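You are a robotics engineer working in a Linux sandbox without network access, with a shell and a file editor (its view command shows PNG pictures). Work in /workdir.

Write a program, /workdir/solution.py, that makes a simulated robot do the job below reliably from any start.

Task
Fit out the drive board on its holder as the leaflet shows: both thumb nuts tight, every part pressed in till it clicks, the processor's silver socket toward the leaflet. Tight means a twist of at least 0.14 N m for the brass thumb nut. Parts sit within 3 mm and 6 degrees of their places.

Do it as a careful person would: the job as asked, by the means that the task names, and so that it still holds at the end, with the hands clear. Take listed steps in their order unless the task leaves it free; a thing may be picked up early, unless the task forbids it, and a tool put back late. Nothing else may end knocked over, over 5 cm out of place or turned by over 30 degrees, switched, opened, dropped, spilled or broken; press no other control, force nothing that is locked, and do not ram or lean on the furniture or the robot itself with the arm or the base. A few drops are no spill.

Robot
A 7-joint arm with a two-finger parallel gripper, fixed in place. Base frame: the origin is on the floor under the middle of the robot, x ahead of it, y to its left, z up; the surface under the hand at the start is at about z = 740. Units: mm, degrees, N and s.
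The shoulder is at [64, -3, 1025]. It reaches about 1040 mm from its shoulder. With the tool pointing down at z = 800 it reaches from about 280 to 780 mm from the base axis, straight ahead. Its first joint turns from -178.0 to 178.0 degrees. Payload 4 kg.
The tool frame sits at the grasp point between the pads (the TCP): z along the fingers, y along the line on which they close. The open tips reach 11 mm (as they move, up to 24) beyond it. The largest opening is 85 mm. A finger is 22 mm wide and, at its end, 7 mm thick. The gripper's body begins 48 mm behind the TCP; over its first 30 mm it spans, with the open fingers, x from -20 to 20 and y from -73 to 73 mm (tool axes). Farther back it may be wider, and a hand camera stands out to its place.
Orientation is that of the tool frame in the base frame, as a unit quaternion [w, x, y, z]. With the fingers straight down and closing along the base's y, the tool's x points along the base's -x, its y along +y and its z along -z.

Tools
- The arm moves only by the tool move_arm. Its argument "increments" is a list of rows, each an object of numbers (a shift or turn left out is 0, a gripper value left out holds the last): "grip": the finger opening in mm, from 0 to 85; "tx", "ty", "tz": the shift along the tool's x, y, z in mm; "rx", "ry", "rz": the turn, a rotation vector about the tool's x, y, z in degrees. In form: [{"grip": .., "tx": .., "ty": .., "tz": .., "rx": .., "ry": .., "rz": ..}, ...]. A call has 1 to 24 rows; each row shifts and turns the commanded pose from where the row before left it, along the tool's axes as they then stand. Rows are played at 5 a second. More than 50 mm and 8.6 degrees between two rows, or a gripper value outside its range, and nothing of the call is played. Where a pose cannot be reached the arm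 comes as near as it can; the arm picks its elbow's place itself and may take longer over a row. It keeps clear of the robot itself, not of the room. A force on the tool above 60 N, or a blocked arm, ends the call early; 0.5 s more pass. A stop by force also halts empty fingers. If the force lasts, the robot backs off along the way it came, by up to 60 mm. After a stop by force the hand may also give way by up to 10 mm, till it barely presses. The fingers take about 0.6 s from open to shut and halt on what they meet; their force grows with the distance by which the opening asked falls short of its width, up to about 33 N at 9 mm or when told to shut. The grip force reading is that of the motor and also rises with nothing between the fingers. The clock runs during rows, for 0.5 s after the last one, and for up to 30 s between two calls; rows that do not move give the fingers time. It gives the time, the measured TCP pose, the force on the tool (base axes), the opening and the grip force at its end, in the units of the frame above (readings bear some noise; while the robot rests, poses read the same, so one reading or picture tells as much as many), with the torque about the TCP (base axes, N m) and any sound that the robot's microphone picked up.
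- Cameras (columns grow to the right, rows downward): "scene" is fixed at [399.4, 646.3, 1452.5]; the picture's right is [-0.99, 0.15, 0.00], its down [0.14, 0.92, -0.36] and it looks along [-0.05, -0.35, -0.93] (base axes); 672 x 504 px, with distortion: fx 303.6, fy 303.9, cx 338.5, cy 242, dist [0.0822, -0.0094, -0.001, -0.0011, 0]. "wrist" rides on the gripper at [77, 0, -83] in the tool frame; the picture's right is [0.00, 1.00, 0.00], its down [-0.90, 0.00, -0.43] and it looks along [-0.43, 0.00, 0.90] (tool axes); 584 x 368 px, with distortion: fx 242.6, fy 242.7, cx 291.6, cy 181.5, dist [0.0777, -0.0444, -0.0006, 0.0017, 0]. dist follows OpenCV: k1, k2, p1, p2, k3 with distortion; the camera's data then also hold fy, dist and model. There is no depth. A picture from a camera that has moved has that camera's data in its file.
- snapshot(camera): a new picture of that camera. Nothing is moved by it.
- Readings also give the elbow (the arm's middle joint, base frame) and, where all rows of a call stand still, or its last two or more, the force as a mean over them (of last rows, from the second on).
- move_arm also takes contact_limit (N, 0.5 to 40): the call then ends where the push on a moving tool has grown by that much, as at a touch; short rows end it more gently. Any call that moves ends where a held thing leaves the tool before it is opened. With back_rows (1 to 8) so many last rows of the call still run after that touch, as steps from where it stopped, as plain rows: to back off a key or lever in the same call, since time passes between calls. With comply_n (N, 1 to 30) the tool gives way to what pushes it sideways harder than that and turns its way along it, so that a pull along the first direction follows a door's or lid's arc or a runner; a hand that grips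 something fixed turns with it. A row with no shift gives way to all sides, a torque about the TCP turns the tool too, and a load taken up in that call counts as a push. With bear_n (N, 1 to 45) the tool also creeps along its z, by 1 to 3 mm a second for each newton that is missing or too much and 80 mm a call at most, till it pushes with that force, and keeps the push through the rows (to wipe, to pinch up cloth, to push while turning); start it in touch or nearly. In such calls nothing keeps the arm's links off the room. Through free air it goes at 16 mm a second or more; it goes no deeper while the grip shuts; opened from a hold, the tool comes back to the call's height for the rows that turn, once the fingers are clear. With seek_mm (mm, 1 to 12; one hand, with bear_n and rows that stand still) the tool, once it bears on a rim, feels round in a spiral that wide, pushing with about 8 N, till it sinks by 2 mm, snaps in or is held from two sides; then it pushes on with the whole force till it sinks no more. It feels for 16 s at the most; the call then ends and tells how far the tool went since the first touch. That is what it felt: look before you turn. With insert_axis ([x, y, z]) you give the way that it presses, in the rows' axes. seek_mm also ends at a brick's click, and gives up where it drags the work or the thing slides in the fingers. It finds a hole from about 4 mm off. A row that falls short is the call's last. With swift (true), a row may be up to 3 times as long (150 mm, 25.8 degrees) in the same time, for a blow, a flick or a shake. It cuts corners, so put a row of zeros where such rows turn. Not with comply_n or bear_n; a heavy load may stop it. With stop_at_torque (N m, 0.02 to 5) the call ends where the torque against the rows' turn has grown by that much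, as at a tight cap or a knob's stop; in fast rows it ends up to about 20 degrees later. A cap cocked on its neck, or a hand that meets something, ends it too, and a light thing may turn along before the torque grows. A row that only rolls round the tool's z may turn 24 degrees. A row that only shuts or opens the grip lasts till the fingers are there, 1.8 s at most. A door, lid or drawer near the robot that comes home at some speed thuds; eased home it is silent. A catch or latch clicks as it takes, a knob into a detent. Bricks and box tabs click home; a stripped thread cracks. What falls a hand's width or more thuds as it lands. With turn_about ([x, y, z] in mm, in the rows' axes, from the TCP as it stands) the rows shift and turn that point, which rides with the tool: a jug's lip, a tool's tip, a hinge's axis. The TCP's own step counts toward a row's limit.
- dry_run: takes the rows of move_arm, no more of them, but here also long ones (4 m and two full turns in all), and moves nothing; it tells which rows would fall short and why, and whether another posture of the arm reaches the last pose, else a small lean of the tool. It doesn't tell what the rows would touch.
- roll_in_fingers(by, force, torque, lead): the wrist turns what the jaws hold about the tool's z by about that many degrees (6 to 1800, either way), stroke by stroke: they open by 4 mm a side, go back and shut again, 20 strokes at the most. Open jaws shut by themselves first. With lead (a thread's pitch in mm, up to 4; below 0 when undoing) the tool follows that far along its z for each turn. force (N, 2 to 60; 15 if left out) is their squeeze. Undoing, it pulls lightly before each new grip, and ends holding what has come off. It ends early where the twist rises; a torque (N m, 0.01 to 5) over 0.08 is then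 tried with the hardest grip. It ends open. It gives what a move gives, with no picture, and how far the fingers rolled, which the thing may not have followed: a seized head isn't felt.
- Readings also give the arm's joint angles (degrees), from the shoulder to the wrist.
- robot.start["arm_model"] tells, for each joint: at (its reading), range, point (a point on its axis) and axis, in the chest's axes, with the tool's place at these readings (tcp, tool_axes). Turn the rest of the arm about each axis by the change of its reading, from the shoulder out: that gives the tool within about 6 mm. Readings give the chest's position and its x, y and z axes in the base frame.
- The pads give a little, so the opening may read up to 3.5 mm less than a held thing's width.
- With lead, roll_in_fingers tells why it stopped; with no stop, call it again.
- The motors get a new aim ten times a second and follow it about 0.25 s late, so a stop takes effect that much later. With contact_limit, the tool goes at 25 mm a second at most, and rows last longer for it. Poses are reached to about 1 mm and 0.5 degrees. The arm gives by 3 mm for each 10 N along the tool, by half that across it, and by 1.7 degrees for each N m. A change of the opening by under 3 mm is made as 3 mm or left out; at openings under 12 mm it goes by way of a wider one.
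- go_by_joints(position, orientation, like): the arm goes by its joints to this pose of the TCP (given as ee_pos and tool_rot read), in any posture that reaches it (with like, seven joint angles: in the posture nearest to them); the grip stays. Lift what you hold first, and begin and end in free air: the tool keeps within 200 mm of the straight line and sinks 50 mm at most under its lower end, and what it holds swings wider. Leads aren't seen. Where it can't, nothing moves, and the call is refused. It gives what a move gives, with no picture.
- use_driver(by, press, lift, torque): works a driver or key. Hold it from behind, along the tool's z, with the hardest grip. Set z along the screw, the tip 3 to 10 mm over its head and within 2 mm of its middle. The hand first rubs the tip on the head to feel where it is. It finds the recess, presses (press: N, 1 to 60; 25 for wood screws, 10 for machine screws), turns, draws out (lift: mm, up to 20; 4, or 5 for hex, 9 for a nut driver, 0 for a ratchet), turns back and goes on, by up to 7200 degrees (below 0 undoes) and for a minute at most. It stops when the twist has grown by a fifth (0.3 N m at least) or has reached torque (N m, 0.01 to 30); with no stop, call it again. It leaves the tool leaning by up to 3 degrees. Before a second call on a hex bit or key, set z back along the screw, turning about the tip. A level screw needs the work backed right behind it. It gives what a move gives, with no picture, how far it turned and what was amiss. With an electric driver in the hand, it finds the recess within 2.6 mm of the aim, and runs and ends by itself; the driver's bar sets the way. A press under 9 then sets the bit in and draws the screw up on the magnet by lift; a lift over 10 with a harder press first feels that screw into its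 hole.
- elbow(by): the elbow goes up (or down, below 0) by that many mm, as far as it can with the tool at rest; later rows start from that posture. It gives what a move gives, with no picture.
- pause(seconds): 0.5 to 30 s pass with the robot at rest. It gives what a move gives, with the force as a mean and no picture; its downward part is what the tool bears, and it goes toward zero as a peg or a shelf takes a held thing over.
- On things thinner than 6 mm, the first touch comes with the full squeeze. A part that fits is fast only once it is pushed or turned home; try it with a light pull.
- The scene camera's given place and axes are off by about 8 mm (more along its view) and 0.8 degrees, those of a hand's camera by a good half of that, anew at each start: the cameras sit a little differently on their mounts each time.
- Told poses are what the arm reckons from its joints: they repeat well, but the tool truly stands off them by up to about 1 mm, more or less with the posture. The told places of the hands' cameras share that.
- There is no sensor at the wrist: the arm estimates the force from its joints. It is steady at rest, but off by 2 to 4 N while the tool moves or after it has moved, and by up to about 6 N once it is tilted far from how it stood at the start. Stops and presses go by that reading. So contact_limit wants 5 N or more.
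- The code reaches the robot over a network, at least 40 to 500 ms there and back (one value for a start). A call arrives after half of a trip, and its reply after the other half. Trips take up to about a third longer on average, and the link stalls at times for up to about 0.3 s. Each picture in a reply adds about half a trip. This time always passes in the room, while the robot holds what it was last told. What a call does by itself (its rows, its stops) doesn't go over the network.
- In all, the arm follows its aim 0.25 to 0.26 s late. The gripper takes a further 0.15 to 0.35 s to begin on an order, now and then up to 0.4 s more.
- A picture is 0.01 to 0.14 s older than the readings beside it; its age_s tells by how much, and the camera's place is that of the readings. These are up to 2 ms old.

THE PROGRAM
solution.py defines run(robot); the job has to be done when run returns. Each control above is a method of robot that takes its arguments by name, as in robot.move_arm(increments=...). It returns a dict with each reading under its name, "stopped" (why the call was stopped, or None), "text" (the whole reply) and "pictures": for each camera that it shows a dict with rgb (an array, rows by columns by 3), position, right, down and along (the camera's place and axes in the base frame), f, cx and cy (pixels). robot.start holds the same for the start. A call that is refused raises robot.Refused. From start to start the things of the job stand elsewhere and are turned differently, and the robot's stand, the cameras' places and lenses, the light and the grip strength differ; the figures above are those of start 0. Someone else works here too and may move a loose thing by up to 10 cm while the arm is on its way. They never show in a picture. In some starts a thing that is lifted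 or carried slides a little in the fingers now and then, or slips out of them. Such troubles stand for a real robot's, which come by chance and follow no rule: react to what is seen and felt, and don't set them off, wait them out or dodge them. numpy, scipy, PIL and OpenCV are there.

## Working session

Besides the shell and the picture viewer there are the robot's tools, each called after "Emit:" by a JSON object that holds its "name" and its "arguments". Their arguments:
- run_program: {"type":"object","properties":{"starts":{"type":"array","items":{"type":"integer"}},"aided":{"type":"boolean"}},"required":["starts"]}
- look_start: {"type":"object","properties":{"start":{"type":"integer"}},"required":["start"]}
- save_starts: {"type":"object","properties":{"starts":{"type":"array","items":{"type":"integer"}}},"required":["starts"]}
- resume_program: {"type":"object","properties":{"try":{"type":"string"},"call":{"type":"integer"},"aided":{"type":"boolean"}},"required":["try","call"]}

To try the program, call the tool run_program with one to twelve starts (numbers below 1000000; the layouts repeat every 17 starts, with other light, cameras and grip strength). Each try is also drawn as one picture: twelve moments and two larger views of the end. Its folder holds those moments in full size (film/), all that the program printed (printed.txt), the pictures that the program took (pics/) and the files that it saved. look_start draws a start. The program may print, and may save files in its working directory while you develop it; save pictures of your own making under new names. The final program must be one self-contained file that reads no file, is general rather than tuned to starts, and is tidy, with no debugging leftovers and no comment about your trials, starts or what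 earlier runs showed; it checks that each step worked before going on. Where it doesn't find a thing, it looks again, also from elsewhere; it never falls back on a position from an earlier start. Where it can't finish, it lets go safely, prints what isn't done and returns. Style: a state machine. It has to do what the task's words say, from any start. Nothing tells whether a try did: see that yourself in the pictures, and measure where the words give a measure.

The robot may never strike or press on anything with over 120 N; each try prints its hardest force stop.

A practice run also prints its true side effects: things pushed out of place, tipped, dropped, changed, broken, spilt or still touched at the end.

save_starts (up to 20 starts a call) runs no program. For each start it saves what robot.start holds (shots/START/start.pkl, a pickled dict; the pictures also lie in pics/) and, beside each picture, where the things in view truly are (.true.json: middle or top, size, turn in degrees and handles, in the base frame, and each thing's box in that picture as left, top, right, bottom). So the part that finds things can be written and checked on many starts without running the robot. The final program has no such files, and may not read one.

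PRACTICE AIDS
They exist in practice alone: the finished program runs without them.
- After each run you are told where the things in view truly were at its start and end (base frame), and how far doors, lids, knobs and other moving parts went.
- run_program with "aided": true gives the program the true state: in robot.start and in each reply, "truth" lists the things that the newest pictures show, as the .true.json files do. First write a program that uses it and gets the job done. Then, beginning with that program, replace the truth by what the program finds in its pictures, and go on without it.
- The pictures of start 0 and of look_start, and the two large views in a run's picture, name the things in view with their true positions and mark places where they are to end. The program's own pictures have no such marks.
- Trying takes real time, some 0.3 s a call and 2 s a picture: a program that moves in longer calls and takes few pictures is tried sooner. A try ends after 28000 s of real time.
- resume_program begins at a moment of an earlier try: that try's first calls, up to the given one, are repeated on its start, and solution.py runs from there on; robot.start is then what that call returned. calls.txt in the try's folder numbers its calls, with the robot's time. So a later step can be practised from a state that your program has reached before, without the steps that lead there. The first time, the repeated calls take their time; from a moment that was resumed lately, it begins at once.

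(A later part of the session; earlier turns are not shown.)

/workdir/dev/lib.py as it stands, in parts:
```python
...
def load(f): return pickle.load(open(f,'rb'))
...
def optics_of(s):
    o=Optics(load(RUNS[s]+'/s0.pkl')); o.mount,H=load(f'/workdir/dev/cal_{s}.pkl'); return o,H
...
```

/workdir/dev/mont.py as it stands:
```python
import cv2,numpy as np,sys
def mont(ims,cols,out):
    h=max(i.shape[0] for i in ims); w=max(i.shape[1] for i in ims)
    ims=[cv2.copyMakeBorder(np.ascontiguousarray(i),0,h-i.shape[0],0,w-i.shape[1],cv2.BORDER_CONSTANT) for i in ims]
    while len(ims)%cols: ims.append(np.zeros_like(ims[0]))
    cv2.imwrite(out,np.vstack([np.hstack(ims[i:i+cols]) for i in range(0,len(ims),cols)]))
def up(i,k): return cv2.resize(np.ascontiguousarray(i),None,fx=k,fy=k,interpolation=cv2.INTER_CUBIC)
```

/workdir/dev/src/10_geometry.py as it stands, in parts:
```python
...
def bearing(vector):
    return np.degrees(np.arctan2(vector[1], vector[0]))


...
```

```bash
cd /workdir; cat dev/src/60_ground.py dev/src/65_locate.py dev/src/66_recognise.py; cat dev/lib.py dev/g1.py
```

```text
# ---------------------------------------------------------------------------
# The table, on a millimetre grid
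# ---------------------------------------------------------------------------

TABLE = 740.0


class Ground:
    """A mosaic of the table, where it is not bare, and how high things stand on it."""

    CORNER, SIZE, LEVEL = np.array([100.0, -500.0]), (1000, 1400), TABLE + 7

    def __init__(self):
        self.colours = np.ones(self.SIZE + (3,), np.float32)
        self.clutter = np.ones(self.SIZE, bool)
        self.sharpness = np.zeros(self.SIZE, np.float32)

    def cells(self, points):
        return np.clip(np.round(points[..., :2] - self.CORNER), 0, np.subtract(self.SIZE, 1)).astype(int)

    def spot(self, row, column):
        return np.array([*(self.CORNER + (row, column)), TABLE])

    def footprint(self, shape, pose):
        """The cells under each solid of a body, as outlines for OpenCV, with the solid's top."""
        for corners in np.split(carry(pose, shape.corners), shape.first[1:]):
            yield cv2.convexHull(self.cells(corners)[:, ::-1].astype(np.int32)), corners[:, 2].max()

    def wipe(self, shape, pose, margin):
        """Takes a known body out of the clutter."""
        mask = np.zeros(self.SIZE, np.uint8)
        for outline, _ in self.footprint(shape, pose):
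            cv2.fillConvexPoly(mask, outline, 1)
        self.clutter &= ~grown(mask > 0, margin)

    def add(self, view, bodies=()):
        """Enters a picture, apart from what the known bodies cover in it."""
        usable = ~grown(view.silhouette(bodies), 2)
        usable[FREE_ROWS:] = False
        rows, columns = [np.arange(2, size, 5) + corner for size, corner in zip(self.SIZE, self.CORNER)]
        lattice = np.dstack(np.broadcast_arrays(rows[:, None], columns, self.LEVEL))
        distance = np.linalg.norm(lattice - view.camera[:3, 3], axis=2)
        coarse = np.dstack([view.pixels(lattice), (view.camera[2, 3] - self.LEVEL) / distance, distance])
        fine = cv2.resize(coarse.astype(np.float32), self.SIZE[::-1], interpolation=cv2.INTER_LINEAR)
        pixels, steepness, sharpness = np.ascontiguousarray(fine[..., :2]), fine[..., 2], fine[..., 2] ** 3 / fine[..., 3]
        seen, busy = [cv2.remap(mask.astype(np.float32), pixels, None, cv2.INTER_LINEAR) > share
                      for mask, share in ((usable, 0.9), (view.busy, 0.5))]
        seen &= steepness > 0.62
        overhead = steepness > 0.87
        self.clutter[seen] = (busy & (self.clutter | overhead))[seen]
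        better = seen & (overhead | (sharpness > self.sharpness))
        self.colours[better] = cv2.remap(view.ratio, pixels, None, cv2.INTER_LINEAR)[better]
        self.sharpness[better] = sharpness[better]

    def bulky(self):
        """The clutter that is too large to be loose parts."""
        solid = cv2.morphologyEx(self.clutter.astype(np.uint8), cv2.MORPH_CLOSE, np.ones((3, 3)))
        solid = cv2.morphologyEx(solid, cv2.MORPH_OPEN, np.ones((5, 5)))
        _, labels, stats, _ = cv2.connectedComponentsWithStats(solid)
        return (stats[:, 4] > 1700)[labels] & (solid > 0)

    def candidates(self, colour, zone):
        """Spots within the zone where something small lies, those with that material's colour first."""
        weight = (0.1 + likeness(self.colours, colour)) * (self.clutter & (self.sharpness > 0))
        score = cv2.GaussianBlur(weight, (0, 0), 6) - 1.5 * cv2.blur(weight, (61, 61))
        peaks = np.argwhere((score > 0.02) & (score >= cv2.dilate(score, np.ones((29, 29)))) & zone)
        bulky = grown(self.bulky(), 12)
        ranked = sorted(map(tuple, peaks), key=lambda cell: -score[cell] * (0.1 if bulky[cell] else 1))
        return [self.spot(*cell) for cell in ranked]

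    def middle(self, spot, colour, radius):
        """The middle of the thing that lies at or near a spot, or None where the table is bare."""
        low = np.maximum(self.cells(spot) - 40, 0)
        near = np.s_[low[0]:low[0] + 81, low[1]:low[1] + 81]
        clutter = cv2.morphologyEx(self.clutter[near].astype(np.uint8), cv2.MORPH_CLOSE, np.ones((3, 3)))
        _, labels, stats, _ = cv2.connectedComponentsWithStats(cv2.morphologyEx(clutter, cv2.MORPH_OPEN, np.ones((3, 3))))
        cells, centre = np.argwhere((labels > 0) & (stats[:, 4] > 50)[labels]), self.cells(spot) - low
        distances = np.linalg.norm(cells - centre, axis=1)
        if not (distances < 20).any():
            return None
        centre = cells[distances.argmin()]
        cells = np.argwhere(labels == labels[tuple(centre)])
        weights = 1 + 0.5 * likeness(self.colours[near], colour)[tuple(cells.T)]
        for _ in range(10):
            centre = np.average(cells, 0, weights * (np.linalg.norm(cells - centre, axis=1) < radius) + 1e-9)
        return self.spot(*(low + centre))

    def heights(self, bodies):
        """How high things may stand over each cell."""
        solid = cv2.morphologyEx(self.clutter.astype(np.uint8), cv2.MORPH_OPEN, np.ones((3, 3)))
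        heights = TABLE + np.where(self.bulky(), 100, 23 * solid).astype(np.float32)
        tops = [entry for shape, pose in bodies for entry in self.footprint(shape, pose)]
        known = np.zeros_like(heights)
        for outline, top in sorted(tops, key=lambda entry: entry[1]):
            cv2.fillConvexPoly(known, outline, top + 1)
        return np.maximum(heights, known)

    def plates(self, mask, size):
        """Poses of the rectangles of about that size in a mask of the grid, the best match first."""
        def rounded(mask, operation, width):
            return cv2.morphologyEx(mask, operation, cv2.getStructuringElement(cv2.MORPH_ELLIPSE, (width, width)))
        mask = rounded(rounded(mask[::2, ::2].astype(np.uint8), cv2.MORPH_CLOSE, 3), cv2.MORPH_OPEN, 3)
        solid = np.zeros_like(mask)
        cv2.drawContours(solid, cv2.findContours(mask, cv2.RETR_EXTERNAL, cv2.CHAIN_APPROX_SIMPLE)[0], -1, 1, -1)
        found = []
        for contour in cv2.findContours(rounded(solid, cv2.MORPH_OPEN, 29), cv2.RETR_EXTERNAL, cv2.CHAIN_APPROX_NONE)[0]:
            corners = 2 * cv2.boxPoints(cv2.minAreaRect(contour))[:, ::-1]
            long, short = sorted([corners[1] - corners[0], corners[2] - corners[1]], key=norm, reverse=True)
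            mismatch = np.abs(np.array([norm(long), norm(short)]) / size - 1).max()
            if mismatch < 0.2:
                found.append((mismatch, shift(self.spot(*corners.mean(0))) @ turn(Z, bearing(long))))
        return [pose for _, pose in sorted(found, key=lambda entry: entry[0])]

    def holders(self):
        return self.plates((self.colours.mean(2) < 0.6) & (colourfulness(self.colours) < 0.15), HOLDER_SIZE)

    def boards(self):
        return self.plates(greenness(self.colours) > 0.05, BOARD_SIZE)


def likeness(image, material):
    """From 0 to 1, how well each pixel goes with a material's hue. Glare and shade change little of that."""
    light = image.mean(2)
    if material in ("black", "white"):
        return np.clip((0.75 - light) / 0.2, 0, 1) * np.clip((0.35 - colourfulness(image)) / 0.2, 0, 1)
    hue = np.float32(MATERIALS[material][0])
    tint, wanted = image - light[..., None], hue - hue.mean()
    strength = np.linalg.norm(tint, axis=2) + 1e-6
    agreement = tint @ wanted / (strength * norm(wanted))
    return np.exp((agreement - 1) / 0.03) * np.clip(strength / (0.5 * norm(wanted)), 0, 1) ** 2


def greenness(image):
    return image[..., 1] - (image[..., 0] + image[..., 2]) / 2


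# ---------------------------------------------------------------------------
# Measuring the holder, the camera and the board
# ---------------------------------------------------------------------------

def holder_marks(view, pose, search, with_posts=True):
    sight = view.sight()
    marks = [outline_marks(view.image.mean(2), view.lens, sight.eye @ pose, HOLDER_SIZE, (0, HOLDER_THICKNESS), search)]
    for at, stud in POSTS.items():
        anchor = np.array([*at, POST_TOP])
        if with_posts and view.shows(carry(pose, anchor), 10):
            marks.append(landmark(sight._replace(eye=sight.eye @ pose), Shape(post(at, stud)), np.eye(4), anchor))
    marks = joined(marks)
    return chosen(marks, clear_of_hand(marks.pixels) & (carry(sight.eye @ pose, marks.points)[:, 2] > 50))


def calibrate(views, holder):
    """Fits the camera's mount to views of the holder from all round.

    Returns the holder's pose and the median error in pixels."""
    optics = views[0].optics
    scatter = np.r_[5, 5, 6, 0.6, 0.6, 0.6, 20, 20, 0.7, 5, np.tile([0.25, 0.25, 0.25, 0.05, 0.05, 0.05], len(views))]

    def apply(unknowns):
        """Sets the mount; returns the holder's pose, and that pose as each view sees it."""
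        values = unknowns * scatter
        optics.mount = shift(values[:3]) @ TOLD_MOUNT @ turn(values[3:6])
        pose = shift(values[6:9]) @ holder @ turn(Z, values[9])
        return pose, [view.hand @ inverse(view.hand @ nudge(own)) @ pose for view, own in zip(views, values[10:].reshape(-1, 6))]

    def errors(unknowns):
        return np.hstack([mark_errors(found, view.lens, inverse(view.camera) @ pose)
                          for view, pose, found in zip(views, apply(unknowns)[1], marks)])

    unknowns = np.zeros(len(scatter))
    for search in (16, 8, 3, 2.5):
        marks = [holder_marks(view, pose, search, search < 5) for view, pose in zip(views, apply(unknowns)[1])]
        unknowns = robust_fit(errors, unknowns, search / 2)
    error = float(np.median(np.abs(errors(unknowns))))
    return apply(unknowns)[0], error


def robust_fit(errors, unknowns, tolerance, steps=3):
    """Least squares that discounts errors beyond the tolerance. The unknowns are expected within about 1 of zero."""
    for _ in range(steps):
        now = errors(unknowns)
        slopes = np.array([errors(unknowns + 0.01 * axis) - now for axis in np.eye(len(unknowns))]).T / 0.01
        step = np.zeros(len(unknowns))
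        for _ in range(6):
            weighted = slopes.T / (1 + ((now + slopes @ step) / tolerance) ** 2)
            step = -np.linalg.solve(weighted @ slopes + np.eye(len(step)), weighted @ now + unknowns)
        unknowns = unknowns + step
    return unknowns


def locate_board(view, guess, scatter, extras=None, searches=(3, 2.5), hidden=None):
    """The board's pose, and the share of the marks that agree with it.

    extras: solids that stand on the sockets; hidden: pixels that show something in front of the board."""
    sight, feature = view.sight(), -3 * greenness(view.image)
    scatter = np.asarray(scatter, float)
    unknowns = np.zeros(6)
    for search in searches:
        eye = sight.eye @ guess @ nudge(unknowns * scatter)
        marks = [outline_marks(feature, view.lens, eye, BOARD_SIZE, (-BOARD_THICKNESS, 0), search, False)]
        for at, solids in SOCKETS.items():
            anchor = np.array([*at, 6.0])
            if search == searches[-1] and view.shows(carry(view.camera @ eye, anchor), 8):
                shape = Shape(shifted(solids, *at, 0) + (extras or {}).get(at, []))
                marks.append(landmark(sight._replace(eye=eye), shape, np.eye(4), anchor))
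        marks = joined(marks)
        marks = chosen(marks, clear_of_hand(marks.pixels) & (carry(eye, marks.points)[:, 2] > 40))

        def errors(unknowns):
            return mark_errors(marks, view.lens, sight.eye @ guess @ nudge(unknowns * scatter))

        unknowns = robust_fit(errors, unknowns, search / 2.5)
    return guess @ nudge(unknowns * scatter), float((np.abs(errors(unknowns)) < 1.5).sum() / (len(marks.points) + 5))


def right_way_round(view, board):
    """Of the two poses that suit the board's outline, the one that has its black sockets where the picture has them."""
    spots = np.array([(x + dx, y + dy, 8) for (x, y), solids in SOCKETS.items() if solids[0][0] == "black"
                      for dx, dy in itertools.product((-3, 3), (-6, 0, 6))], float)

    def green(pose):
        pixels = view.pixels(carry(pose, spots)).astype(np.float32)[None]
        return np.clip(cv2.remap(greenness(view.image), pixels, None, cv2.INTER_LINEAR), 0, 0.1).mean()

    return min(board, board @ turn(Z, 180), key=green)


# ---------------------------------------------------------------------------
# Recognising a part on the table
# ---------------------------------------------------------------------------

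FLAT = np.eye(6)[[0, 1, 5]]
Match = namedtuple("Match", "flaw kind pose")


def freedom_on_table(kind, pose):
    return FLAT[:2] if kind.turns == 0 and abs(pose[2, 2]) > 0.99 else FLAT


def surroundings(sight, shape, spot, radius, fine):
    cube = np.array(list(itertools.product((-radius, radius), (-radius, radius), (0, 20))))
    return Patch(sight, shape, shift(spot), 3, fine, cube)


def polish(views, bodies, kind, pose):
    """Fits a part that rests on the table to the views."""
    patches = [Patch(view.sight(bodies), kind.shape, pose, 11) for view in views]
    patches = [patch for patch in patches if patch.usable]
    return refine(patches, pose, freedom_on_table(kind, pose), (4, 3, 2.5, 2, 1.5, 1.5))[0] if patches else pose


def judge(views, bodies, spot, entries):
    """Matches for (kind, pose) entries, the best first.

    The flaw is the share of the thing's colours left unexplained, plus the share of its detail outside the outline."""
    flaws, away = np.zeros(len(entries)), shift(spot + 2000 * X)
    for view in views:
        patches = [surroundings(view.sight(bodies), kind.shape, spot, 27, 3) for kind, _ in entries]
        first = patches[0]
        if not first.usable:
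            return []
        first.compare(away, 0)
        covered = first.window.cut(view.silhouette([(kind.shape, pose) for kind, pose in entries]))
        busy = first.window.cut(view.busy) & first.open
        background = fill_in(first.image, first.open & ~grown(busy, 1.5), 2.5)
        _, labels = cv2.connectedComponents((covered | busy).astype(np.uint8))
        region = grown(np.isin(labels, labels[covered]), 2.5)
        grey = first.image.mean(2)
        detail = np.clip(abs(cv2.GaussianBlur(grey, (0, 0), 0.7) - cv2.GaussianBlur(grey, (0, 0), 1.8)) - 0.012, 0, 0.03)
        detail *= region & ~grown(~first.open, 2)

        def misfit(patch, pose):
            patch.background = background
            patch.compare(pose)
            return np.log1p(patch.errors[region.ravel()]).sum()

        bare = misfit(first, away) + 1
        for index, (patch, (_, pose)) in enumerate(zip(patches, entries)):
            flaws[index] += misfit(patch, pose) / bare + detail[~grown(patch.cover > 0.3, 3)].sum() / (detail.sum() + 0.1)
    return sorted((Match(flaw / len(views), *entry) for flaw, entry in zip(flaws, entries)), key=lambda match: match.flaw)


def likely_poses(view, bodies, kind, spot, rests, count):
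    """The poses of a part of that kind, lying near the spot on one of these sides, that suit the picture best."""
    sight = view.sight(bodies)
    soft = sight._replace(image=cv2.GaussianBlur(sight.image, (0, 0), 1.4), blur=np.hypot(sight.blur, 1.4))
    patch = surroundings(soft, kind.shape, spot, norm(kind.shape.high - kind.shape.low) / 2 + 3, 2)
    if not patch.usable:
        return []
    patch.background = fill_in(patch.window.cut(sight.image), ~grown(patch.window.cut(view.busy), 2), 4)
    found = []
    for rest in rests:
        span = 360 if abs(rest[2, 2]) < 0.99 else 360 // kind.turns if kind.turns else 1
        trials = []
        for yaw in range(0, span, 30):
            pose = shift(spot) @ turn(Z, yaw) @ rest
            pose, _ = refine([patch], pose, freedom_on_table(kind, pose), (None,) * 4)
            trials.append((patch.compare(pose), pose))
        distinct = []
        for _, pose in sorted(trials, key=lambda trial: trial[0]):
            if len(distinct) < count and all(norm(difference(pose, other)[3:]) > 25 for other in distinct):
                distinct.append(pose)
        found += [(kind, polish([view], bodies, kind, pose)) for pose in distinct]
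    return found


import glob,pickle,os,sys,time,json
for _f in sorted(glob.glob('/workdir/dev/src/*.py')): exec(compile(open(_f).read(),_f,'exec'))
from scipy.optimize import least_squares
from mont import mont,up
np.set_printoptions(suppress=True,precision=2,linewidth=170)
def told_cam(p):
    R=np.array([p['right'],p['down'],p['along']],float).T; u,_,vt=np.linalg.svd(R)
    T=np.eye(4); T[:3,:3]=u@vt; T[:3,3]=p['position']; return T
def told_tool(p):
    q=p['tool_rot']; T=np.eye(4); T[:3,:3]=Rotation.from_quat([*q[1:],q[0]]).as_matrix(); T[:3,3]=p['ee_pos']; return T
NOM=shift(76.8,0,-83.3)@turn(Y,-25.5)@turn(Z,90)
def norm_img(rgb):
    im=rgb.astype(np.float32); s=im[:200:3,::3].reshape(-1,3)
    l=s.mean(1); sat=(s.max(1)-s.min(1))/(l+1)
    ok=(l>0.6*np.percentile(l,95))&(sat<0.3)
    return im/np.median(s[ok],0)
def show(patch,k=5):
    h,w=patch.image.shape[:2]
    model=patch.image-patch.residual.reshape(h,w,3)
    im=np.hstack([patch.image,model,0.7+patch.residual.reshape(h,w,3)*1.5])
    return up(np.clip(im*170,0,255).astype(np.uint8)[:,:,::-1],k)
MOUNT0=shift(3.29,2.99,-5.88)@NOM@turn([-0.13,-0.18,0.17])
def lens_of(p,d=(-0.29,-0.79,-1.08)):
    l=Lens(p); l.focal=l.focal+d[0]; l.centre=l.centre+d[1:3]; return l
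def cam0(p): return told_cam(p)@inverse(NOM)@MOUNT0
def load(f): return pickle.load(open(f,'rb'))
def ortho(im,lens,pose,xr,yr,z,k):
    xs=np.arange(xr[0],xr[1],1/k); ys=np.arange(yr[1],yr[0],-1/k); gx,gy=np.meshgrid(xs,ys)
    u=lens.project(carry(pose,np.dstack([gx,gy,gx*0+z]))).astype(np.float32)
    o=cv2.remap(im,u,None,cv2.INTER_CUBIC); o[u[...,1]>215]=0; return o
def fit_shape(make,q,views,pose0,free=None,iters=12,step=0.25,margin=9,per_view=0.25,out=None,posefn=None,npose=0,gap0=3):
    """make(q)->Shape; views: sights; pose = posefn(q) or pose0. Each view may shift by per_view mm (sigma)."""
    q=np.array(q,float); free=list(range(len(q))) if free is None else free
    PF=posefn or (lambda q:pose0)
    off=np.zeros((len(views),2)); q0=q.copy()
    def pv(k,q,o): return shift(views[k].eye[:2,:3].T@o)@PF(q)
    for it in range(iters):
        sh=make(q); n=len(free); N=n+2*len(views); A=np.zeros((N,N)); b=np.zeros(N); cost=0; pts=[]
        var=[]
        for i in free:
            d=np.zeros(len(q)); d[i]=step; var.append([(make(q+s*d),q+s*d) for s in (1,-1)])
        for k,v in enumerate(views):
            pt=Patch(v,sh,pv(k,q,off[k]),margin)
            if not pt.usable: continue
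            cost+=pt.compare(pv(k,q,off[k]),gap0 if it<iters/2 else 1.5); pts.append(pt)
            def dr(s,pose): return pt.window.painted([(s,v.eye@pose)]+pt.others,pt.order,pt.colours,pt.background).reshape(-1,3)
            S=[(dr(a[0],pv(k,a[1],off[k]))-dr(c[0],pv(k,c[1],off[k])))/(2*step) for a,c in var]
            S+=[(dr(sh,pv(k,q,off[k]+e))-dr(sh,pv(k,q,off[k]-e)))/0.5 for e in np.eye(2)*0.25]
            S=np.stack(S,-1); W=(S/(1+pt.errors[:,None,None])).reshape(-1,n+2)/MISFIT**2
            idx=list(range(n))+[n+2*k,n+2*k+1]
            A[np.ix_(idx,idx)]+=W.T@S.reshape(-1,n+2); b[idx]+=W.T@pt.residual.ravel()
        A[n:,n:]+=np.eye(N-n)/per_view**2; b[n:]-=off.ravel()/per_view**2
        A[:n,:n]+=np.eye(n)*2; b[:n]-=0.3*(q-q0)[free]
        d=np.linalg.solve(A,b)*1.3; d=np.clip(d,-0.8,0.8); q[free]+=d[:n]; off+=d[n:].reshape(-1,2)
    print('cost',round(cost),'q',q.round(2),'off',np.abs(off).mean().round(2))
    return q,pts
RUNS={s:glob.glob(f'/workdir/runs/02[345]_start{s}')[0] for s in range(17)}
def views_of(s,pre,optics=None):
    P=[load(f) for f in sorted(glob.glob(f'{RUNS[s]}/{pre}[0-9]*.pkl'))]; o=optics or Optics(P[0]); V=[View(p,o) for p in P]
    for v,p in zip(V,P): v.p=p
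    return V
def bgr(im,k=170): return np.clip(im*k,0,255).astype(np.uint8)[:,:,::-1]

def optics_of(s):
    o=Optics(load(RUNS[s]+'/s0.pkl')); o.mount,H=load(f'/workdir/dev/cal_{s}.pkl'); return o,H
KINDS={'nut':NUTS,'processor':PROCESSORS,'red':RED_DRIVER,'purple':PURPLE_DRIVER,'white':WHITE_DRIVER,'relay':RELAYS,'buzzer':BUZZERS,'fuse':FUSES,'terminal':TERMINALS,'knob':KNOBS}
def kind_of(name): return next((k for n,k in KINDS.items() if n in name),None)

import pickle
TABLE=740.0
TOLD_MOUNT = shift(76.8, 0, -83.3) @ turn(Y, -25.5) @ turn(Z, 90)
def told_cam(p):
    R=np.array([p['right'],p['down'],p['along']],float).T; u,_,vt=np.linalg.svd(R)
    T=np.eye(4); T[:3,:3]=u@vt; T[:3,3]=p['position']; return T
def snap(a,name):
    r=a.robot.snapshot(camera='wrist'); p=dict(r['pictures']['wrist']); p['ee_pos']=a.reply['ee_pos']; p['tool_rot']=a.reply['tool_rot']; p['w']=a.opening; p['truth']=r.get('truth')
    pickle.dump(p,open(name+'.pkl','wb')); return p
def travel(a,pose,level=0,**k):
    q0=a.kinematics.joints(a.aim); q1=a.kinematics.joints(pose)
    if q0 is None: print('byjoints'); a.by_joints(pose); return
    path=a.kinematics.sweep(q0,q1); zs=np.maximum(level,np.linspace(a.aim[2,3],pose[2,3],len(path)))
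    path=[raised(p,z-p[2,3]) for p,z in zip(path,zs)]
    if not a.follow(path+[pose],**k): print('STOP',a.reply['stopped'],a.reply['ee_pos'])
def lookout(a,spot,dist,rel=0,leans=(-9,-20,-30,-40)):
    K=a.kinematics
    for lean in leans:
        R=downward((0,0,0),bearing(spot-K.shoulder)+rel,lean)
        pose=shift(spot-carry(R@TOLD_MOUNT,unit([0,-0.3,1])*dist))@R
        if K.joints(pose) is not None: return pose
def run(robot):
    a=Arm(robot); K=a.kinematics; P=[]
    for i,(r,b) in enumerate(((340,45),(560,50),(780,44),(780,18),(560,20),(340,-5),(560,-10),(780,-8))):
        spot=K.shoulder+r*toward(b); spot[2]=TABLE
        G=lookout(a,spot,330); travel(a,G); P.append(snap(a,'s%d'%i))
    xs=np.arange(250,950,2.); ys=np.arange(-300,700,2.); gx,gy=np.meshgrid(xs,ys); pts=np.dstack([gx,gy,gx*0+744]); best=gx*0; M=gx*0+1
    for p in P:
        C=told_cam(p); u=Lens(p).project(carry(inverse(C),pts)).astype(np.float32); g=p['rgb'].mean(2).astype(np.float32); g/=np.percentile(g[:190],60)
        q=(u[...,0]>2)&(u[...,0]<581)&(u[...,1]>2)&(u[...,1]<190); q=q/np.linalg.norm(pts-C[:3,3],axis=2)
        M=np.where(q>best,cv2.remap(g,u,None,cv2.INTER_LINEAR),M); best=np.maximum(best,q)
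    d=(M<0.55).astype(np.float32); s=cv2.blur(d,(66,94))*2-cv2.blur(d,(90,118)); s[:,:100]=0; s[:100]=0
    j,i=np.unravel_index(s.argmax(),s.shape); H=np.array([xs[i],ys[j],TABLE]); print('holder',H,s.max())
    b=bearing(H-K.shoulder)
    for i,(rel,h,lean) in enumerate(((-135,170,0),(-45,170,0),(45,170,0),(135,170,0),(135,70,0),(45,70,0),(-45,70,0),(-135,70,0),(-90,90,25),(-90,90,-35),(90,90,-35),(90,90,25))):
        G=downward(H+[0,0,h],b+rel,lean)
        if K.joints(G) is None: print('no',i); continue
        travel(a,G); snap(a,'h%02d'%i)
    T={}
    for p in P:
        for t in p['truth']: T[t['name'],tuple(np.round(np.array(t['centre'])/5))]=t
    todo=[t for t in T.values() if any(k in t['name'] for k in ('nut','driver','proces','relay','buzz','yellow fuse','termin','knob','drive board'))]
    print(len(todo))
    todo.sort(key=lambda t:bearing(np.array(t['centre'])-K.shoulder))
    for i,t in enumerate(todo):
        c=np.array(t['centre'],float); big='board' in t['name']
        G=lookout(a,c,230 if big else 155)
        if G is None: print('none',t['name']); continue
        travel(a,G,level=870 if c[1]<H[1]-200 or a.aim[1,3]<H[1]-200 else 0); p=snap(a,'c%02d'%i); p['target']=t; pickle.dump(p,open('c%02d.pkl'%i,'wb'))
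    a.move(raised(a.aim,100))
```

View /workdir/start0/pics/000_scene.png

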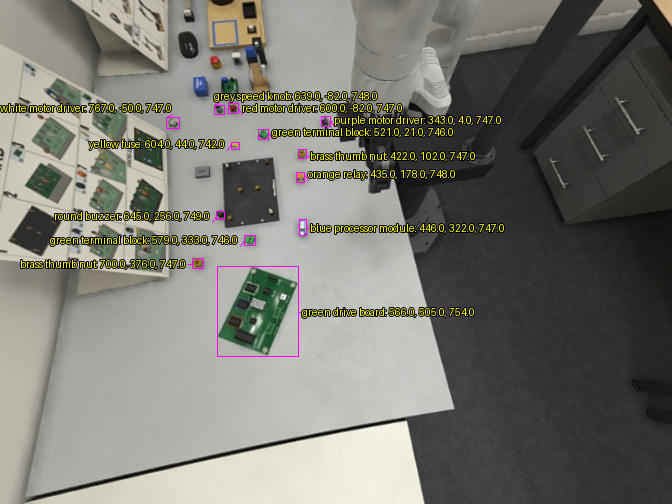

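```bash
cd /workdir/dev; cat x0.py; cat > w1.py <<'E'
from lib import *
T=load('targets.pkl')
print(T[0])
sh=np.array([60,0,0])
for s in range(17):
    o,H=optics_of(s)
    print('L',s,'H',H[:2,3].round(0),end=' | ')
    for t in T:
        if t[0]==s:
            p=t[6]; c=t[4]
            print(t[2].split()[-1][:4] if 'driver' not in t[2] else t[2][:3],'%d,%d'%(np.hypot(c[0]-60,c[1]),bearing(c-sh)),end=' ')
    print()
E
python3 w1.py; ls /workdir/shots | head -30; python3 - <<'E'
import json
d=json.load(open('/workdir/shots/0/pics/000_scene.true.json')) if 0 else None
import glob
f=glob.glob('/workdir/shots/0/**/*.true.json',recursive=True); print(f)
d=json.load(open(f[0])); 
for t in (d if isinstance(d,list) else d['things']): print({k:v for k,v in t.items() if k!='box'})
E
```

```text
import pickle
np.set_printoptions(suppress=True,precision=2,linewidth=170)
def say(a,tag,full=False):
    r=a.reply
    extra=[l for l in r['text'].split('\n') if not l.startswith(('t:','ee_pos','tool_rot','force','torque','gripper_w','grip_f','joint','elbow','chest'))]
    print(tag,'t',r['t'],r['ee_pos'],'e',difference(a.aim,a.pose),'F',r['force'],'T',r['torque'],'w',r['gripper_width'],r['grip_force'],extra)
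KEYS={'stopped','text','t','ee_pos','tool_rot','force','torque','gripper_width','grip_force','joint angles','elbow','chest position','chest axes','pictures','truth'}
def snap(a,name):
    r=a.robot.snapshot(camera='wrist'); p=dict(r['pictures']['wrist']); p['ee_pos']=a.reply['ee_pos']; p['tool_rot']=a.reply['tool_rot']; p['w']=a.opening; p['truth']=r.get('truth')
    pickle.dump(p,open(name+'.pkl','wb')); cv2.imwrite(name+'.png',p['rgb'][:,:,::-1]); return p
def tr(p,name): return [(t['centre'],t['yaw'],t['tilt']) for t in p['truth'] if name in t['name']]
def travel(a,pose,**k):
    q0=a.kinematics.joints(a.aim); q1=a.kinematics.joints(pose)
    assert q1 is not None,'unreachable'
    if q0 is None: a.by_joints(pose)
    else: a.follow(a.kinematics.sweep(q0,q1)[1:],**k)
def raised(p,h): return shift(0,0,h)@p
NOM=shift(76.8,0,-83.3)@turn(Y,-25.5)@turn(Z,90)
MOUNT0=shift(3.29,2.99,-5.88)@NOM@turn([-0.13,-0.18,0.17])
def told_cam(p):
    R=np.array([p['right'],p['down'],p['along']],float).T; u,_,vt=np.linalg.svd(R)
    T=np.eye(4); T[:3,:3]=u@vt; T[:3,3]=p['position']; return T
def lens_of(p,d=(-0.29,-0.79,-1.08)):
    l=Lens(p); l.focal=l.focal+d[0]; l.centre=l.centre+d[1:3]; return l
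H0=shift(569.5,195.7,740.3)@turn(Z,-90)
def norm_img(rgb):
    im=rgb.astype(np.float32); s=im[:200:3,::3].reshape(-1,3)
    l=s.mean(1); sat=(s.max(1)-s.min(1))/(l+1)
    ok=(l>0.6*np.percentile(l,95))&(sat<0.3)
    return im/np.median(s[ok],0)
def sight(p,frame=np.eye(4)): return Sight(norm_img(p['rgb']),lens_of(p),inverse(told_cam(p)@inverse(NOM)@MOUNT0)@frame,0.65,())
FLAT=np.eye(6)[[0,1,5]]
def fitpart(p,shape,pose,freedom=FLAT):
    s=sight(p)
    for k in range(2):
        pose,_=refine([Patch(s,shape,pose,12)],pose,freedom,(4,3,3,2,2,1.5,1.5))
    return pose
def desc(T): return np.r_[T[:3,3],bearing(T[:2,0])].round(2)
B0=H0@shift(0,0,18.5)
def touch(a,depth,limit=5):
    start=a.aim; goal=raised(start,-depth)
    ok=a.move(goal,step=50,contact_limit=limit)
    if not ok: a.aim=raised(start,a.pose[2,3]-start[2,3])
    return not ok
def resync(a):
    if norm(difference(a.aim,a.pose)[:3])>1.3: a.aim=a.pose
def pick(a,shape,P,heading_of,tipz,w,name,fr=FLAT,wide=14):
    G=lambda P:downward(carry(P,[0,0,tipz+tip_reach(w)]),heading_of(P))
    travel(a,raised(G(P),45),opening=w+wide); resync(a); p=snap(a,name+'0')
    P=fitpart(p,shape,P,fr); print(name,desc(P))
    a.move(raised(G(P),20)); a.settle(G(P),tries=2); a.grip(w-4); a.grip(0); say(a,'grip'); p=snap(a,name+'1')
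    hold=inverse(a.pose)@P; hold[1,3]=0
    a.move(raised(a.aim,70),step=25); return hold
(0, 0, 'red motor driver', array([598.64, -80.68, 740.  ]), array([599.36, -80.91, 746.64]), array([[ -0.48,   0.88,  -0.02, 565.54],
       [ -0.88,  -0.48,   0.01, 505.8 ],
       [ -0.  ,   0.02,   1.  , 739.74],
       [  0.  ,   0.  ,   0.  ,   1.  ]]), array([[ -0.01,  -1.  ,   0.02, 598.81],
       [ -0.22,   0.02,   0.97, -85.22],
       [ -0.97,   0.  ,  -0.22, 748.45],
       [  0.  ,   0.  ,   0.  ,   1.  ]]))
L 0 H [569. 196.] | red 545,-8 knob 583,-7 whi 708,-3 bloc 460,2 fuse 545,4 buzz 638,23 rela 414,25 nut 742,30 bloc 616,32 modu 502,39 
L 1 H [670. 195.] | bloc 581,-9 whi 652,-7 buzz 440,2 bloc 615,3 pur 789,8 rela 410,9 fuse 779,14 red 716,15 knob 516,16 modu 431,18 nut 869,26 nut 710,32 
L 2 H [620. 195.] | fuse 554,-9 bloc 530,-3 pur 689,0 modu 484,5 red 677,14 bloc 731,16 nut 489,24 knob 816,25 whi 527,32 nut 700,33 
L 3 H [671.  94.] | bloc 568,-16 bloc 476,-15 rela 602,-10 whi 523,-8 knob 409,-7 nut 772,-4 red 702,-3 modu 446,2 fuse 724,10 buzz 492,12 pur 732,17 nut 477,19 
L 4 H [720. 145.] | rela 575,-10 fuse 658,-10 knob 627,-4 modu 695,-2 whi 572,-2 bloc 777,-1 red 490,1 buzz 600,3 pur 518,8 bloc 817,8 nut 555,14 nut 838,22 
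L 5 H [620. 244.] | fuse 684,-2 pur 585,0 knob 627,6 bloc 538,6 buzz 468,7 bloc 693,9 nut 502,13 modu 433,17 red 704,20 nut 441,24 rela 518,27 whi 590,39 
L 6 H [569.  95.] | whi 560,-17 modu 492,-14 knob 560,-12 red 561,-7 pur 684,-3 bloc 406,1 nut 688,2 nut 443,17 fuse 696,17 bloc 663,20 buzz 617,21 
L 7 H [570.  95.] | buzz 537,-20 fuse 570,-17 nut 595,-9 modu 419,-7 bloc 686,-7 red 468,-6 rela 622,7 nut 691,27 
L 8 H [569.  94.] | red 513,-21 bloc 484,-14 nut 686,-12 modu 419,-12 fuse 518,-8 nut 676,6 pur 405,10 knob 657,18 bloc 609,21 whi 714,22 rela 574,27 
L 9 H [621. 195.] | pur 672,-6 fuse 578,-4 red 435,-1 modu 533,2 buzz 633,3 bloc 714,5 bloc 451,7 nut 718,16 whi 475,21 knob 801,26 rela 455,33 
L 10 H [619. 145.] | fuse 537,-10 bloc 508,0 modu 601,0 nut 463,6 red 716,14 rela 466,15 whi 691,19 bloc 770,19 buzz 629,26 knob 686,29 nut 719,32 
L 11 H [569. 244.] | bloc 493,1 bloc 437,6 pur 485,6 buzz 576,7 knob 666,9 fuse 525,15 rela 735,20 red 513,39 modu 431,42 nut 531,46 nut 587,50 
L 12 H [621. 196.] | knob 401,-4 red 601,0 rela 483,1 bloc 649,6 bloc 576,6 pur 473,18 buzz 701,18 whi 714,22 fuse 785,22 modu 426,25 nut 763,28 nut 512,31 
L 13 H [618.  95.] | bloc 572,-19 fuse 426,-15 knob 515,-12 rela 476,-7 nut 632,-6 modu 575,-6 bloc 675,8 red 720,9 buzz 426,16 nut 486,17 
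L 14 H [571. 196.] | modu 458,-10 rela 658,-4 knob 577,3 bloc 463,4 red 639,16 bloc 714,19 nut 750,25 buzz 583,31 fuse 452,32 nut 762,39 
L 15 H [571. 395.] | bloc 668,12 knob 606,18 nut 659,18 modu 486,19 whi 663,23 buzz 487,28 red 440,37 fuse 491,41 nut 808,44 bloc 523,46 rela 563,51 
L 16 H [619. 143.] | nut 446,-11 bloc 528,-10 buzz 692,-10 rela 612,-8 knob 533,-2 pur 605,0 modu 710,0 red 485,2 bloc 700,11 fuse 726,17 nut 449,25 whi 723,30 
0
1
10
1000
1001
11
12
13
14
15
16
17
18
2
3
34
4
5
6
7
8
9
['/workdir/shots/0/pics/000_wrist.true.json', '/workdir/shots/0/pics/000_scene.true.json']
{'name': 'green drive board', 'centre': [566.0, 505.0, 754.0], 'size': [170.0, 120.0, 28.0], 'yaw': -119.0, 'tilt': 0, 'foot_top_z': [740.0, 768.0]}
{'name': 'brass thumb nut', 'centre': [700.0, 376.0, 747.0], 'size': [21.0, 21.0, 14.0], 'yaw': 135.0, 'tilt': 0, 'foot_top_z': [740.0, 754.0]}
{'name': 'brass thumb nut', 'centre': [422.0, 102.0, 747.0], 'size': [21.0, 21.0, 14.0], 'yaw': -146.0, 'tilt': 0, 'foot_top_z': [740.0, 754.0]}
{'name': 'blue processor module', 'centre': [446.0, 322.0, 747.0], 'size': [18.0, 44.0, 14.0], 'yaw': -7.0, 'tilt': 0, 'foot_top_z': [740.0, 755.0]}
{'name': 'red motor driver', 'centre': [600.0, -82.0, 747.0], 'size': [16.0, 21.0, 22.0], 'yaw': 89.0, 'tilt': 103, 'foot_top_z': [737.0, 758.0]}
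{'name': 'purple motor driver', 'centre': [343.0, 4.0, 747.0], 'size': [16.0, 21.0, 22.0], 'yaw': 10.0, 'tilt': 103, 'foot_top_z': [737.0, 758.0]}
{'name': 'white motor driver', 'centre': [767.0, -50.0, 747.0], 'size': [16.0, 21.0, 22.0], 'yaw': 148.0, 'tilt': 103, 'foot_top_z': [737.0, 758.0]}
{'name': 'orange relay', 'centre': [435.0, 178.0, 748.0], 'size': [16.0, 19.0, 22.0], 'yaw': 92.0, 'tilt': 90, 'foot_top_z': [740.0, 756.0]}
{'name': 'round buzzer', 'centre': [645.0, 256.0, 749.0], 'size': [17.0, 17.0, 18.0], 'yaw': 141.0, 'tilt': 0, 'foot_top_z': [740.0, 758.0]}
{'name': 'yellow fuse', 'centre': [604.0, 44.0, 742.0], 'size': [5.0, 19.0, 19.0], 'yaw': 67.0, 'tilt': 90, 'foot_top_z': [740.0, 745.0]}
{'name': 'green terminal block', 'centre': [579.0, 333.0, 746.0], 'size': [21.0, 12.0, 22.0], 'yaw': -114.0, 'tilt': 90, 'foot_top_z': [740.0, 752.0]}
{'name': 'green terminal block', 'centre': [521.0, 21.0, 746.0], 'size': [21.0, 12.0, 22.0], 'yaw': 51.0, 'tilt': 90, 'foot_top_z': [740.0, 752.0]}
{'name': 'grey speed knob', 'centre': [639.0, -82.0, 748.0], 'size': [19.0, 19.0, 16.0], 'yaw': 28.0, 'tilt': 0, 'foot_top_z': [740.0, 756.0]}
```

```bash
cd /workdir/dev; cat v7.py; grep -n "roll_in" *.py | head; sed -n 1,60p x2.py; grep -rh "rolled" ../runs/0*/printed.txt | cut -c1-420 | tail -12
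```

```text
from lib import *
R=load('r0.pkl')+load('r1.pkl')
for k in KINDS.values():
    r=[x for x in R if x[1]==k.name]
    if not r: continue
    D=np.array([carry(x[7],k.shape.middle)-x[8] for x in r if x[7] is not None])
    print(k.name,len(r),np.median(D,0),D.std(0),'flaw',np.percentile([x[3] for x in r],[0,50,90,100]),'t',round(np.mean([x[6] for x in r]),1))
    print('   other rest',[(x[0],round(x[3],2),round(x[4][0],2),x[4][1]) for x in sorted(r,key=lambda x:x[4][0]/x[3])[:4]])
    print('   as wrong  ',sorted((round(x[5][k.name],2),x[1],x[0],round(x[3],2)) for x in R if k.name in x[5])[:3])
def leaned(tip,heading,lean,w):
    G=downward(tip,heading,lean); return G@shift(0,0,-tip_reach(w))
def run(robot):
    a=Arm(robot); K=a.kinematics
    P=shift(604.2,47.3,742.35)@turn(Z,247)@turn(Y,90); n=0; w=18.8
    for lean,apex,squeeze in ((38,10,0),(24,10.5,0),(38,8,16),(24,9.5,16),(45,7,0),(30,9,0)):
        s,c=np.sin(np.radians(lean)),np.cos(np.radians(lean))
        def G(P): return leaned(carry(P,[2.35-0.3-11*s,0,apex-11*c]),bearing(P[:2,2]),lean,w)
        V=downward(P[:3,3]+[0,0,60],bearing(P[:2,2]))@shift(-40,0,0)
        travel(a,V,opening=w+10); resync(a); p=snap(a,'v')
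        P=fitpart(p,FUSE,P); print(lean,apex,squeeze,P[:3,3],bearing(P[:2,2]),tr(p,'yellow'))
        a.move(raised(G(P),10)); a.settle(raised(G(P),3),tries=2); a.move(raised(a.aim,-5),step=2); z=a.pose[2,3]; a.move(raised(a.aim,z-a.aim[2,3]+0.5)); print(' table at',z-G(P)[2,3],'now',a.pose[2,3]-z)
        a.grip(w-4 if not squeeze else squeeze)
        if not squeeze: a.grip(0)
        say(a,'grip'); snap(a,'f%d_0'%n); G0=a.aim
        a.move(raised(a.aim,50),step=25); print(' lifted',a.opening); 
        R=raised(leaned(P[:3,3]+[0,0,3],92,lean-90,w),50)
        travel(a,R); p=snap(a,'f%d_1'%n); print(' turned',a.opening,tr(p,'yellow'))
        travel(a,raised(G0,50)); a.move(raised(G0,1),step=20); print(' back',a.opening); a.grip(w+10); a.move(raised(a.aim,50)); n+=1
roll t 125.4 [518.3, 270.6, 791.8] e [-0.2   0.2  -0.2   0.8   0.    0.35] F [2.7, -0.4, -0.3] T [-0.01, 0.25, 0.02] w 31.9 0.0 ['mean force: [2.64, -0.34, -0.22]', 'fingers rolled: 720.0', 'strokes: 6'] ['mean force', 'fingers rolled', 'strokes']
roll t 184.5 [519.0, 270.4, 792.8] e [ 0.51  0.4  -1.2   1.49  0.11  0.12] F [2.1, 0.5, -0.9] T [-0.15, 0.27, 0.0] w 31.9 0.1 ['mean force: [2.09, 0.43, -1.0]', 'fingers rolled: 720.0', 'strokes: 6'] ['mean force', 'fingers rolled', 'strokes']
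roll t 243.8 [518.5, 270.0, 794.3] e [ 0.02  0.8  -2.7   2.29  0.11  0.35] F [3.3, 0.8, 0.1] T [-0.15, 0.45, -0.06] w 31.6 0.0 ['mean force: [3.25, 0.65, 0.19]', 'fingers rolled: 720.0', 'strokes: 6'] ['mean force', 'fingers rolled', 'strokes']
roll t 260.1 [518.0, 271.2, 785.7] e [-0.69 -0.66  0.23  0.08  0.07 -0.78] F [1.8, 0.3, -2.2] T [-0.01, 0.15, -0.22] w 31.9 0.0 ['mean force: [1.79, 0.41, -2.15]', 'fingers rolled: 45.0', 'strokes: 2', 'stopped: the twist at the wrist rose to the torque asked for'] ['mean force', 'fingers rolled', 'strokes']
roll t 272.0 [517.5, 271.2, 785.8] e [-1.19 -0.65  0.13 -0.04 -0.05  3.46] F [2.4, 1.5, 1.4] T [-0.23, 0.3, 0.02] w 31.9 0.0 ['mean force: [2.24, 1.57, 1.45]', 'fingers rolled: 2.0', 'strokes: 2', 'stopped: the twist at the wrist rose to the torque asked for'] ['mean force', 'fingers rolled', 'strokes']
```

```bash
cd /workdir/dev; cat v6.py | head -50; cat v4.py | head -40; ls ../runs | tr '\n' ' '; grep -rh "snap" ../runs/0*/printed.txt | cut -c1-300 | tail -6
```

```text
from lib import *
res=[]; T=load('targets.pkl'); part=int(sys.argv[1]); only=sys.argv[2:]
for s in range(part,17,2):
    o,H=optics_of(s); C=views_of(s,'c',o)
    for (s_,i,name,spot,c,b,p0) in T:
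        if s_!=s or (only and not any(n in name for n in only)): continue
        k=kind_of(name); v=C[i]
        near=[x for x in [(HOLDER,H),(BOARD,b)] if norm(x[1][:2,3]-spot[:2])<150]
        t0=time.time(); E=likely_poses(v,near,k,spot,k.rests[:1],3)+likely_poses(v,near,k,spot,k.rests[1:],1); dt=time.time()-t0
        for n,k2 in KINDS.items():
            if k2 is not k and (n in ('buzzer','knob') or np.random.rand()<0.3): E+=likely_poses(v,near,k2,spot,k2.rests[:1],1)
        M=judge([v],near,spot,E)
        right=[m for m in M if m.kind is k and m.pose[2,:3]@k.rests[0][2,:3]>0.99 and norm(carry(m.pose,k.shape.middle)[:2]-c[:2])<2.2 and (k not in(PROCESSORS,TERMINALS) or norm(difference(m.pose,p0)[3:])<20)]
        wr=[m for m in M if m.kind is k and not any(m is r for r in right)]
        res.append((s,k.name,i,right[0].flaw if right else 9,(wr[0].flaw,int(np.argmax([r[2,:3]@wr[0].pose[2,:3] for r in k.rests]))),{m.kind.name:m.flaw for m in M[::-1] if m.kind is not k},dt,right[0].pose if right else None,c))
pickle.dump(res,open(f'r{part}.pkl','wb'))
from lib import *
import lib
def fingers(v,w):
    # inner face edge of each fingertip: measured lateral position of the tip's camera-side inner edge
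    out=[]
    for side in (-1,1):
        r=tip_reach(w); pose=inverse(v.optics.mount)
        m=edge_marks(v.image.mean(2),v.lens,pose,np.array([-9,side*w/2,r]),np.array([9,side*w/2,r]),np.array([0,-side,0.]),4,6)
        m2=edge_marks(v.image.mean(2),v.lens,pose,np.array([11,side*(w/2+1.5),r]),np.array([11,side*(w/2+5.5),r]),np.array([1,0,0.]),4,4)
        out+=[np.median(mark_errors(k,v.lens,pose))*0.4*0.5 if len(k[0]) else np.nan for k in (m,m2)]
    return out
for s in map(int,sys.argv[1:]):
    S=views_of(s,'s'); g=Ground()
    for v in S: g.add(v)
    h=g.holders()[0]
    if h[0,1]<0: h=h@turn(Z,180)
    V=views_of(s,'h',S[0].optics); o=V[0].optics
    for pt,th in ((18,5),):
        lib.POST_TOP=pt; lib.HOLDER_THICKNESS=th
        Hf,e=calibrate(V+[v for v in S if v.shows(h[:3,3],-20)],h)
        F=np.nanmedian([fingers(v,85) for v in S],0)
        print(s,th,Hf[:3,3],round(bearing(Hf[:2,0]),2),round(e,3),o.mount[:3,3]-NOM[:3,3],rotation_vector(inverse(NOM)@o.mount),'y',round((F[0]-F[2])/2,2),round((F[0]+F[2])/2,2),'x',F[[1,3]])
        pickle.dump((o.mount,Hf),open(f'cal_{s}.pkl','wb'))
002_start1 003_start0 004_start0 005_start0 007_start0 008_start0 009_start0 010_start0 011_start0 012_start0 013_start0 014_start0 015_start0 016_start0 017_start0 018_start0 019_start0 020_start0 021_start0 022_start0 023_start1 023_start4 024_start0 024_start10 024_start11 024_start12 024_start13 024_start2 024_start3 024_start5 024_start6 024_start7 024_start8 024_start9 025_start14 025_start15 025_start16 push t 371.2 [574.4, 258.4, 798.2] e [ 0.06  0.12 -7.91  0.11  0.23 -0.  ] F [-3.1, -1.8, 12.4] T [-0.05, 0.21, -0.02] w 0.0 22.8 ['heard: snap']
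push t 532.9 [528.4, 152.4, 790.0] e [-2.48 -3.2  -9.21  0.31 -0.7   0.18] F [5.8, -3.3, 17.6] T [0.07, 0.31, 0.11] w 18.9 33.1 ['heard: snap']
    travel(a,R); p=snap(a,'f%d_1'%n); print(' turned',a.opening,tr(p,'yellow'))
    travel(a,R); p=snap(a,'f%d_1'%n); print(' turned',a.opening,tr(p,'yellow'))
```

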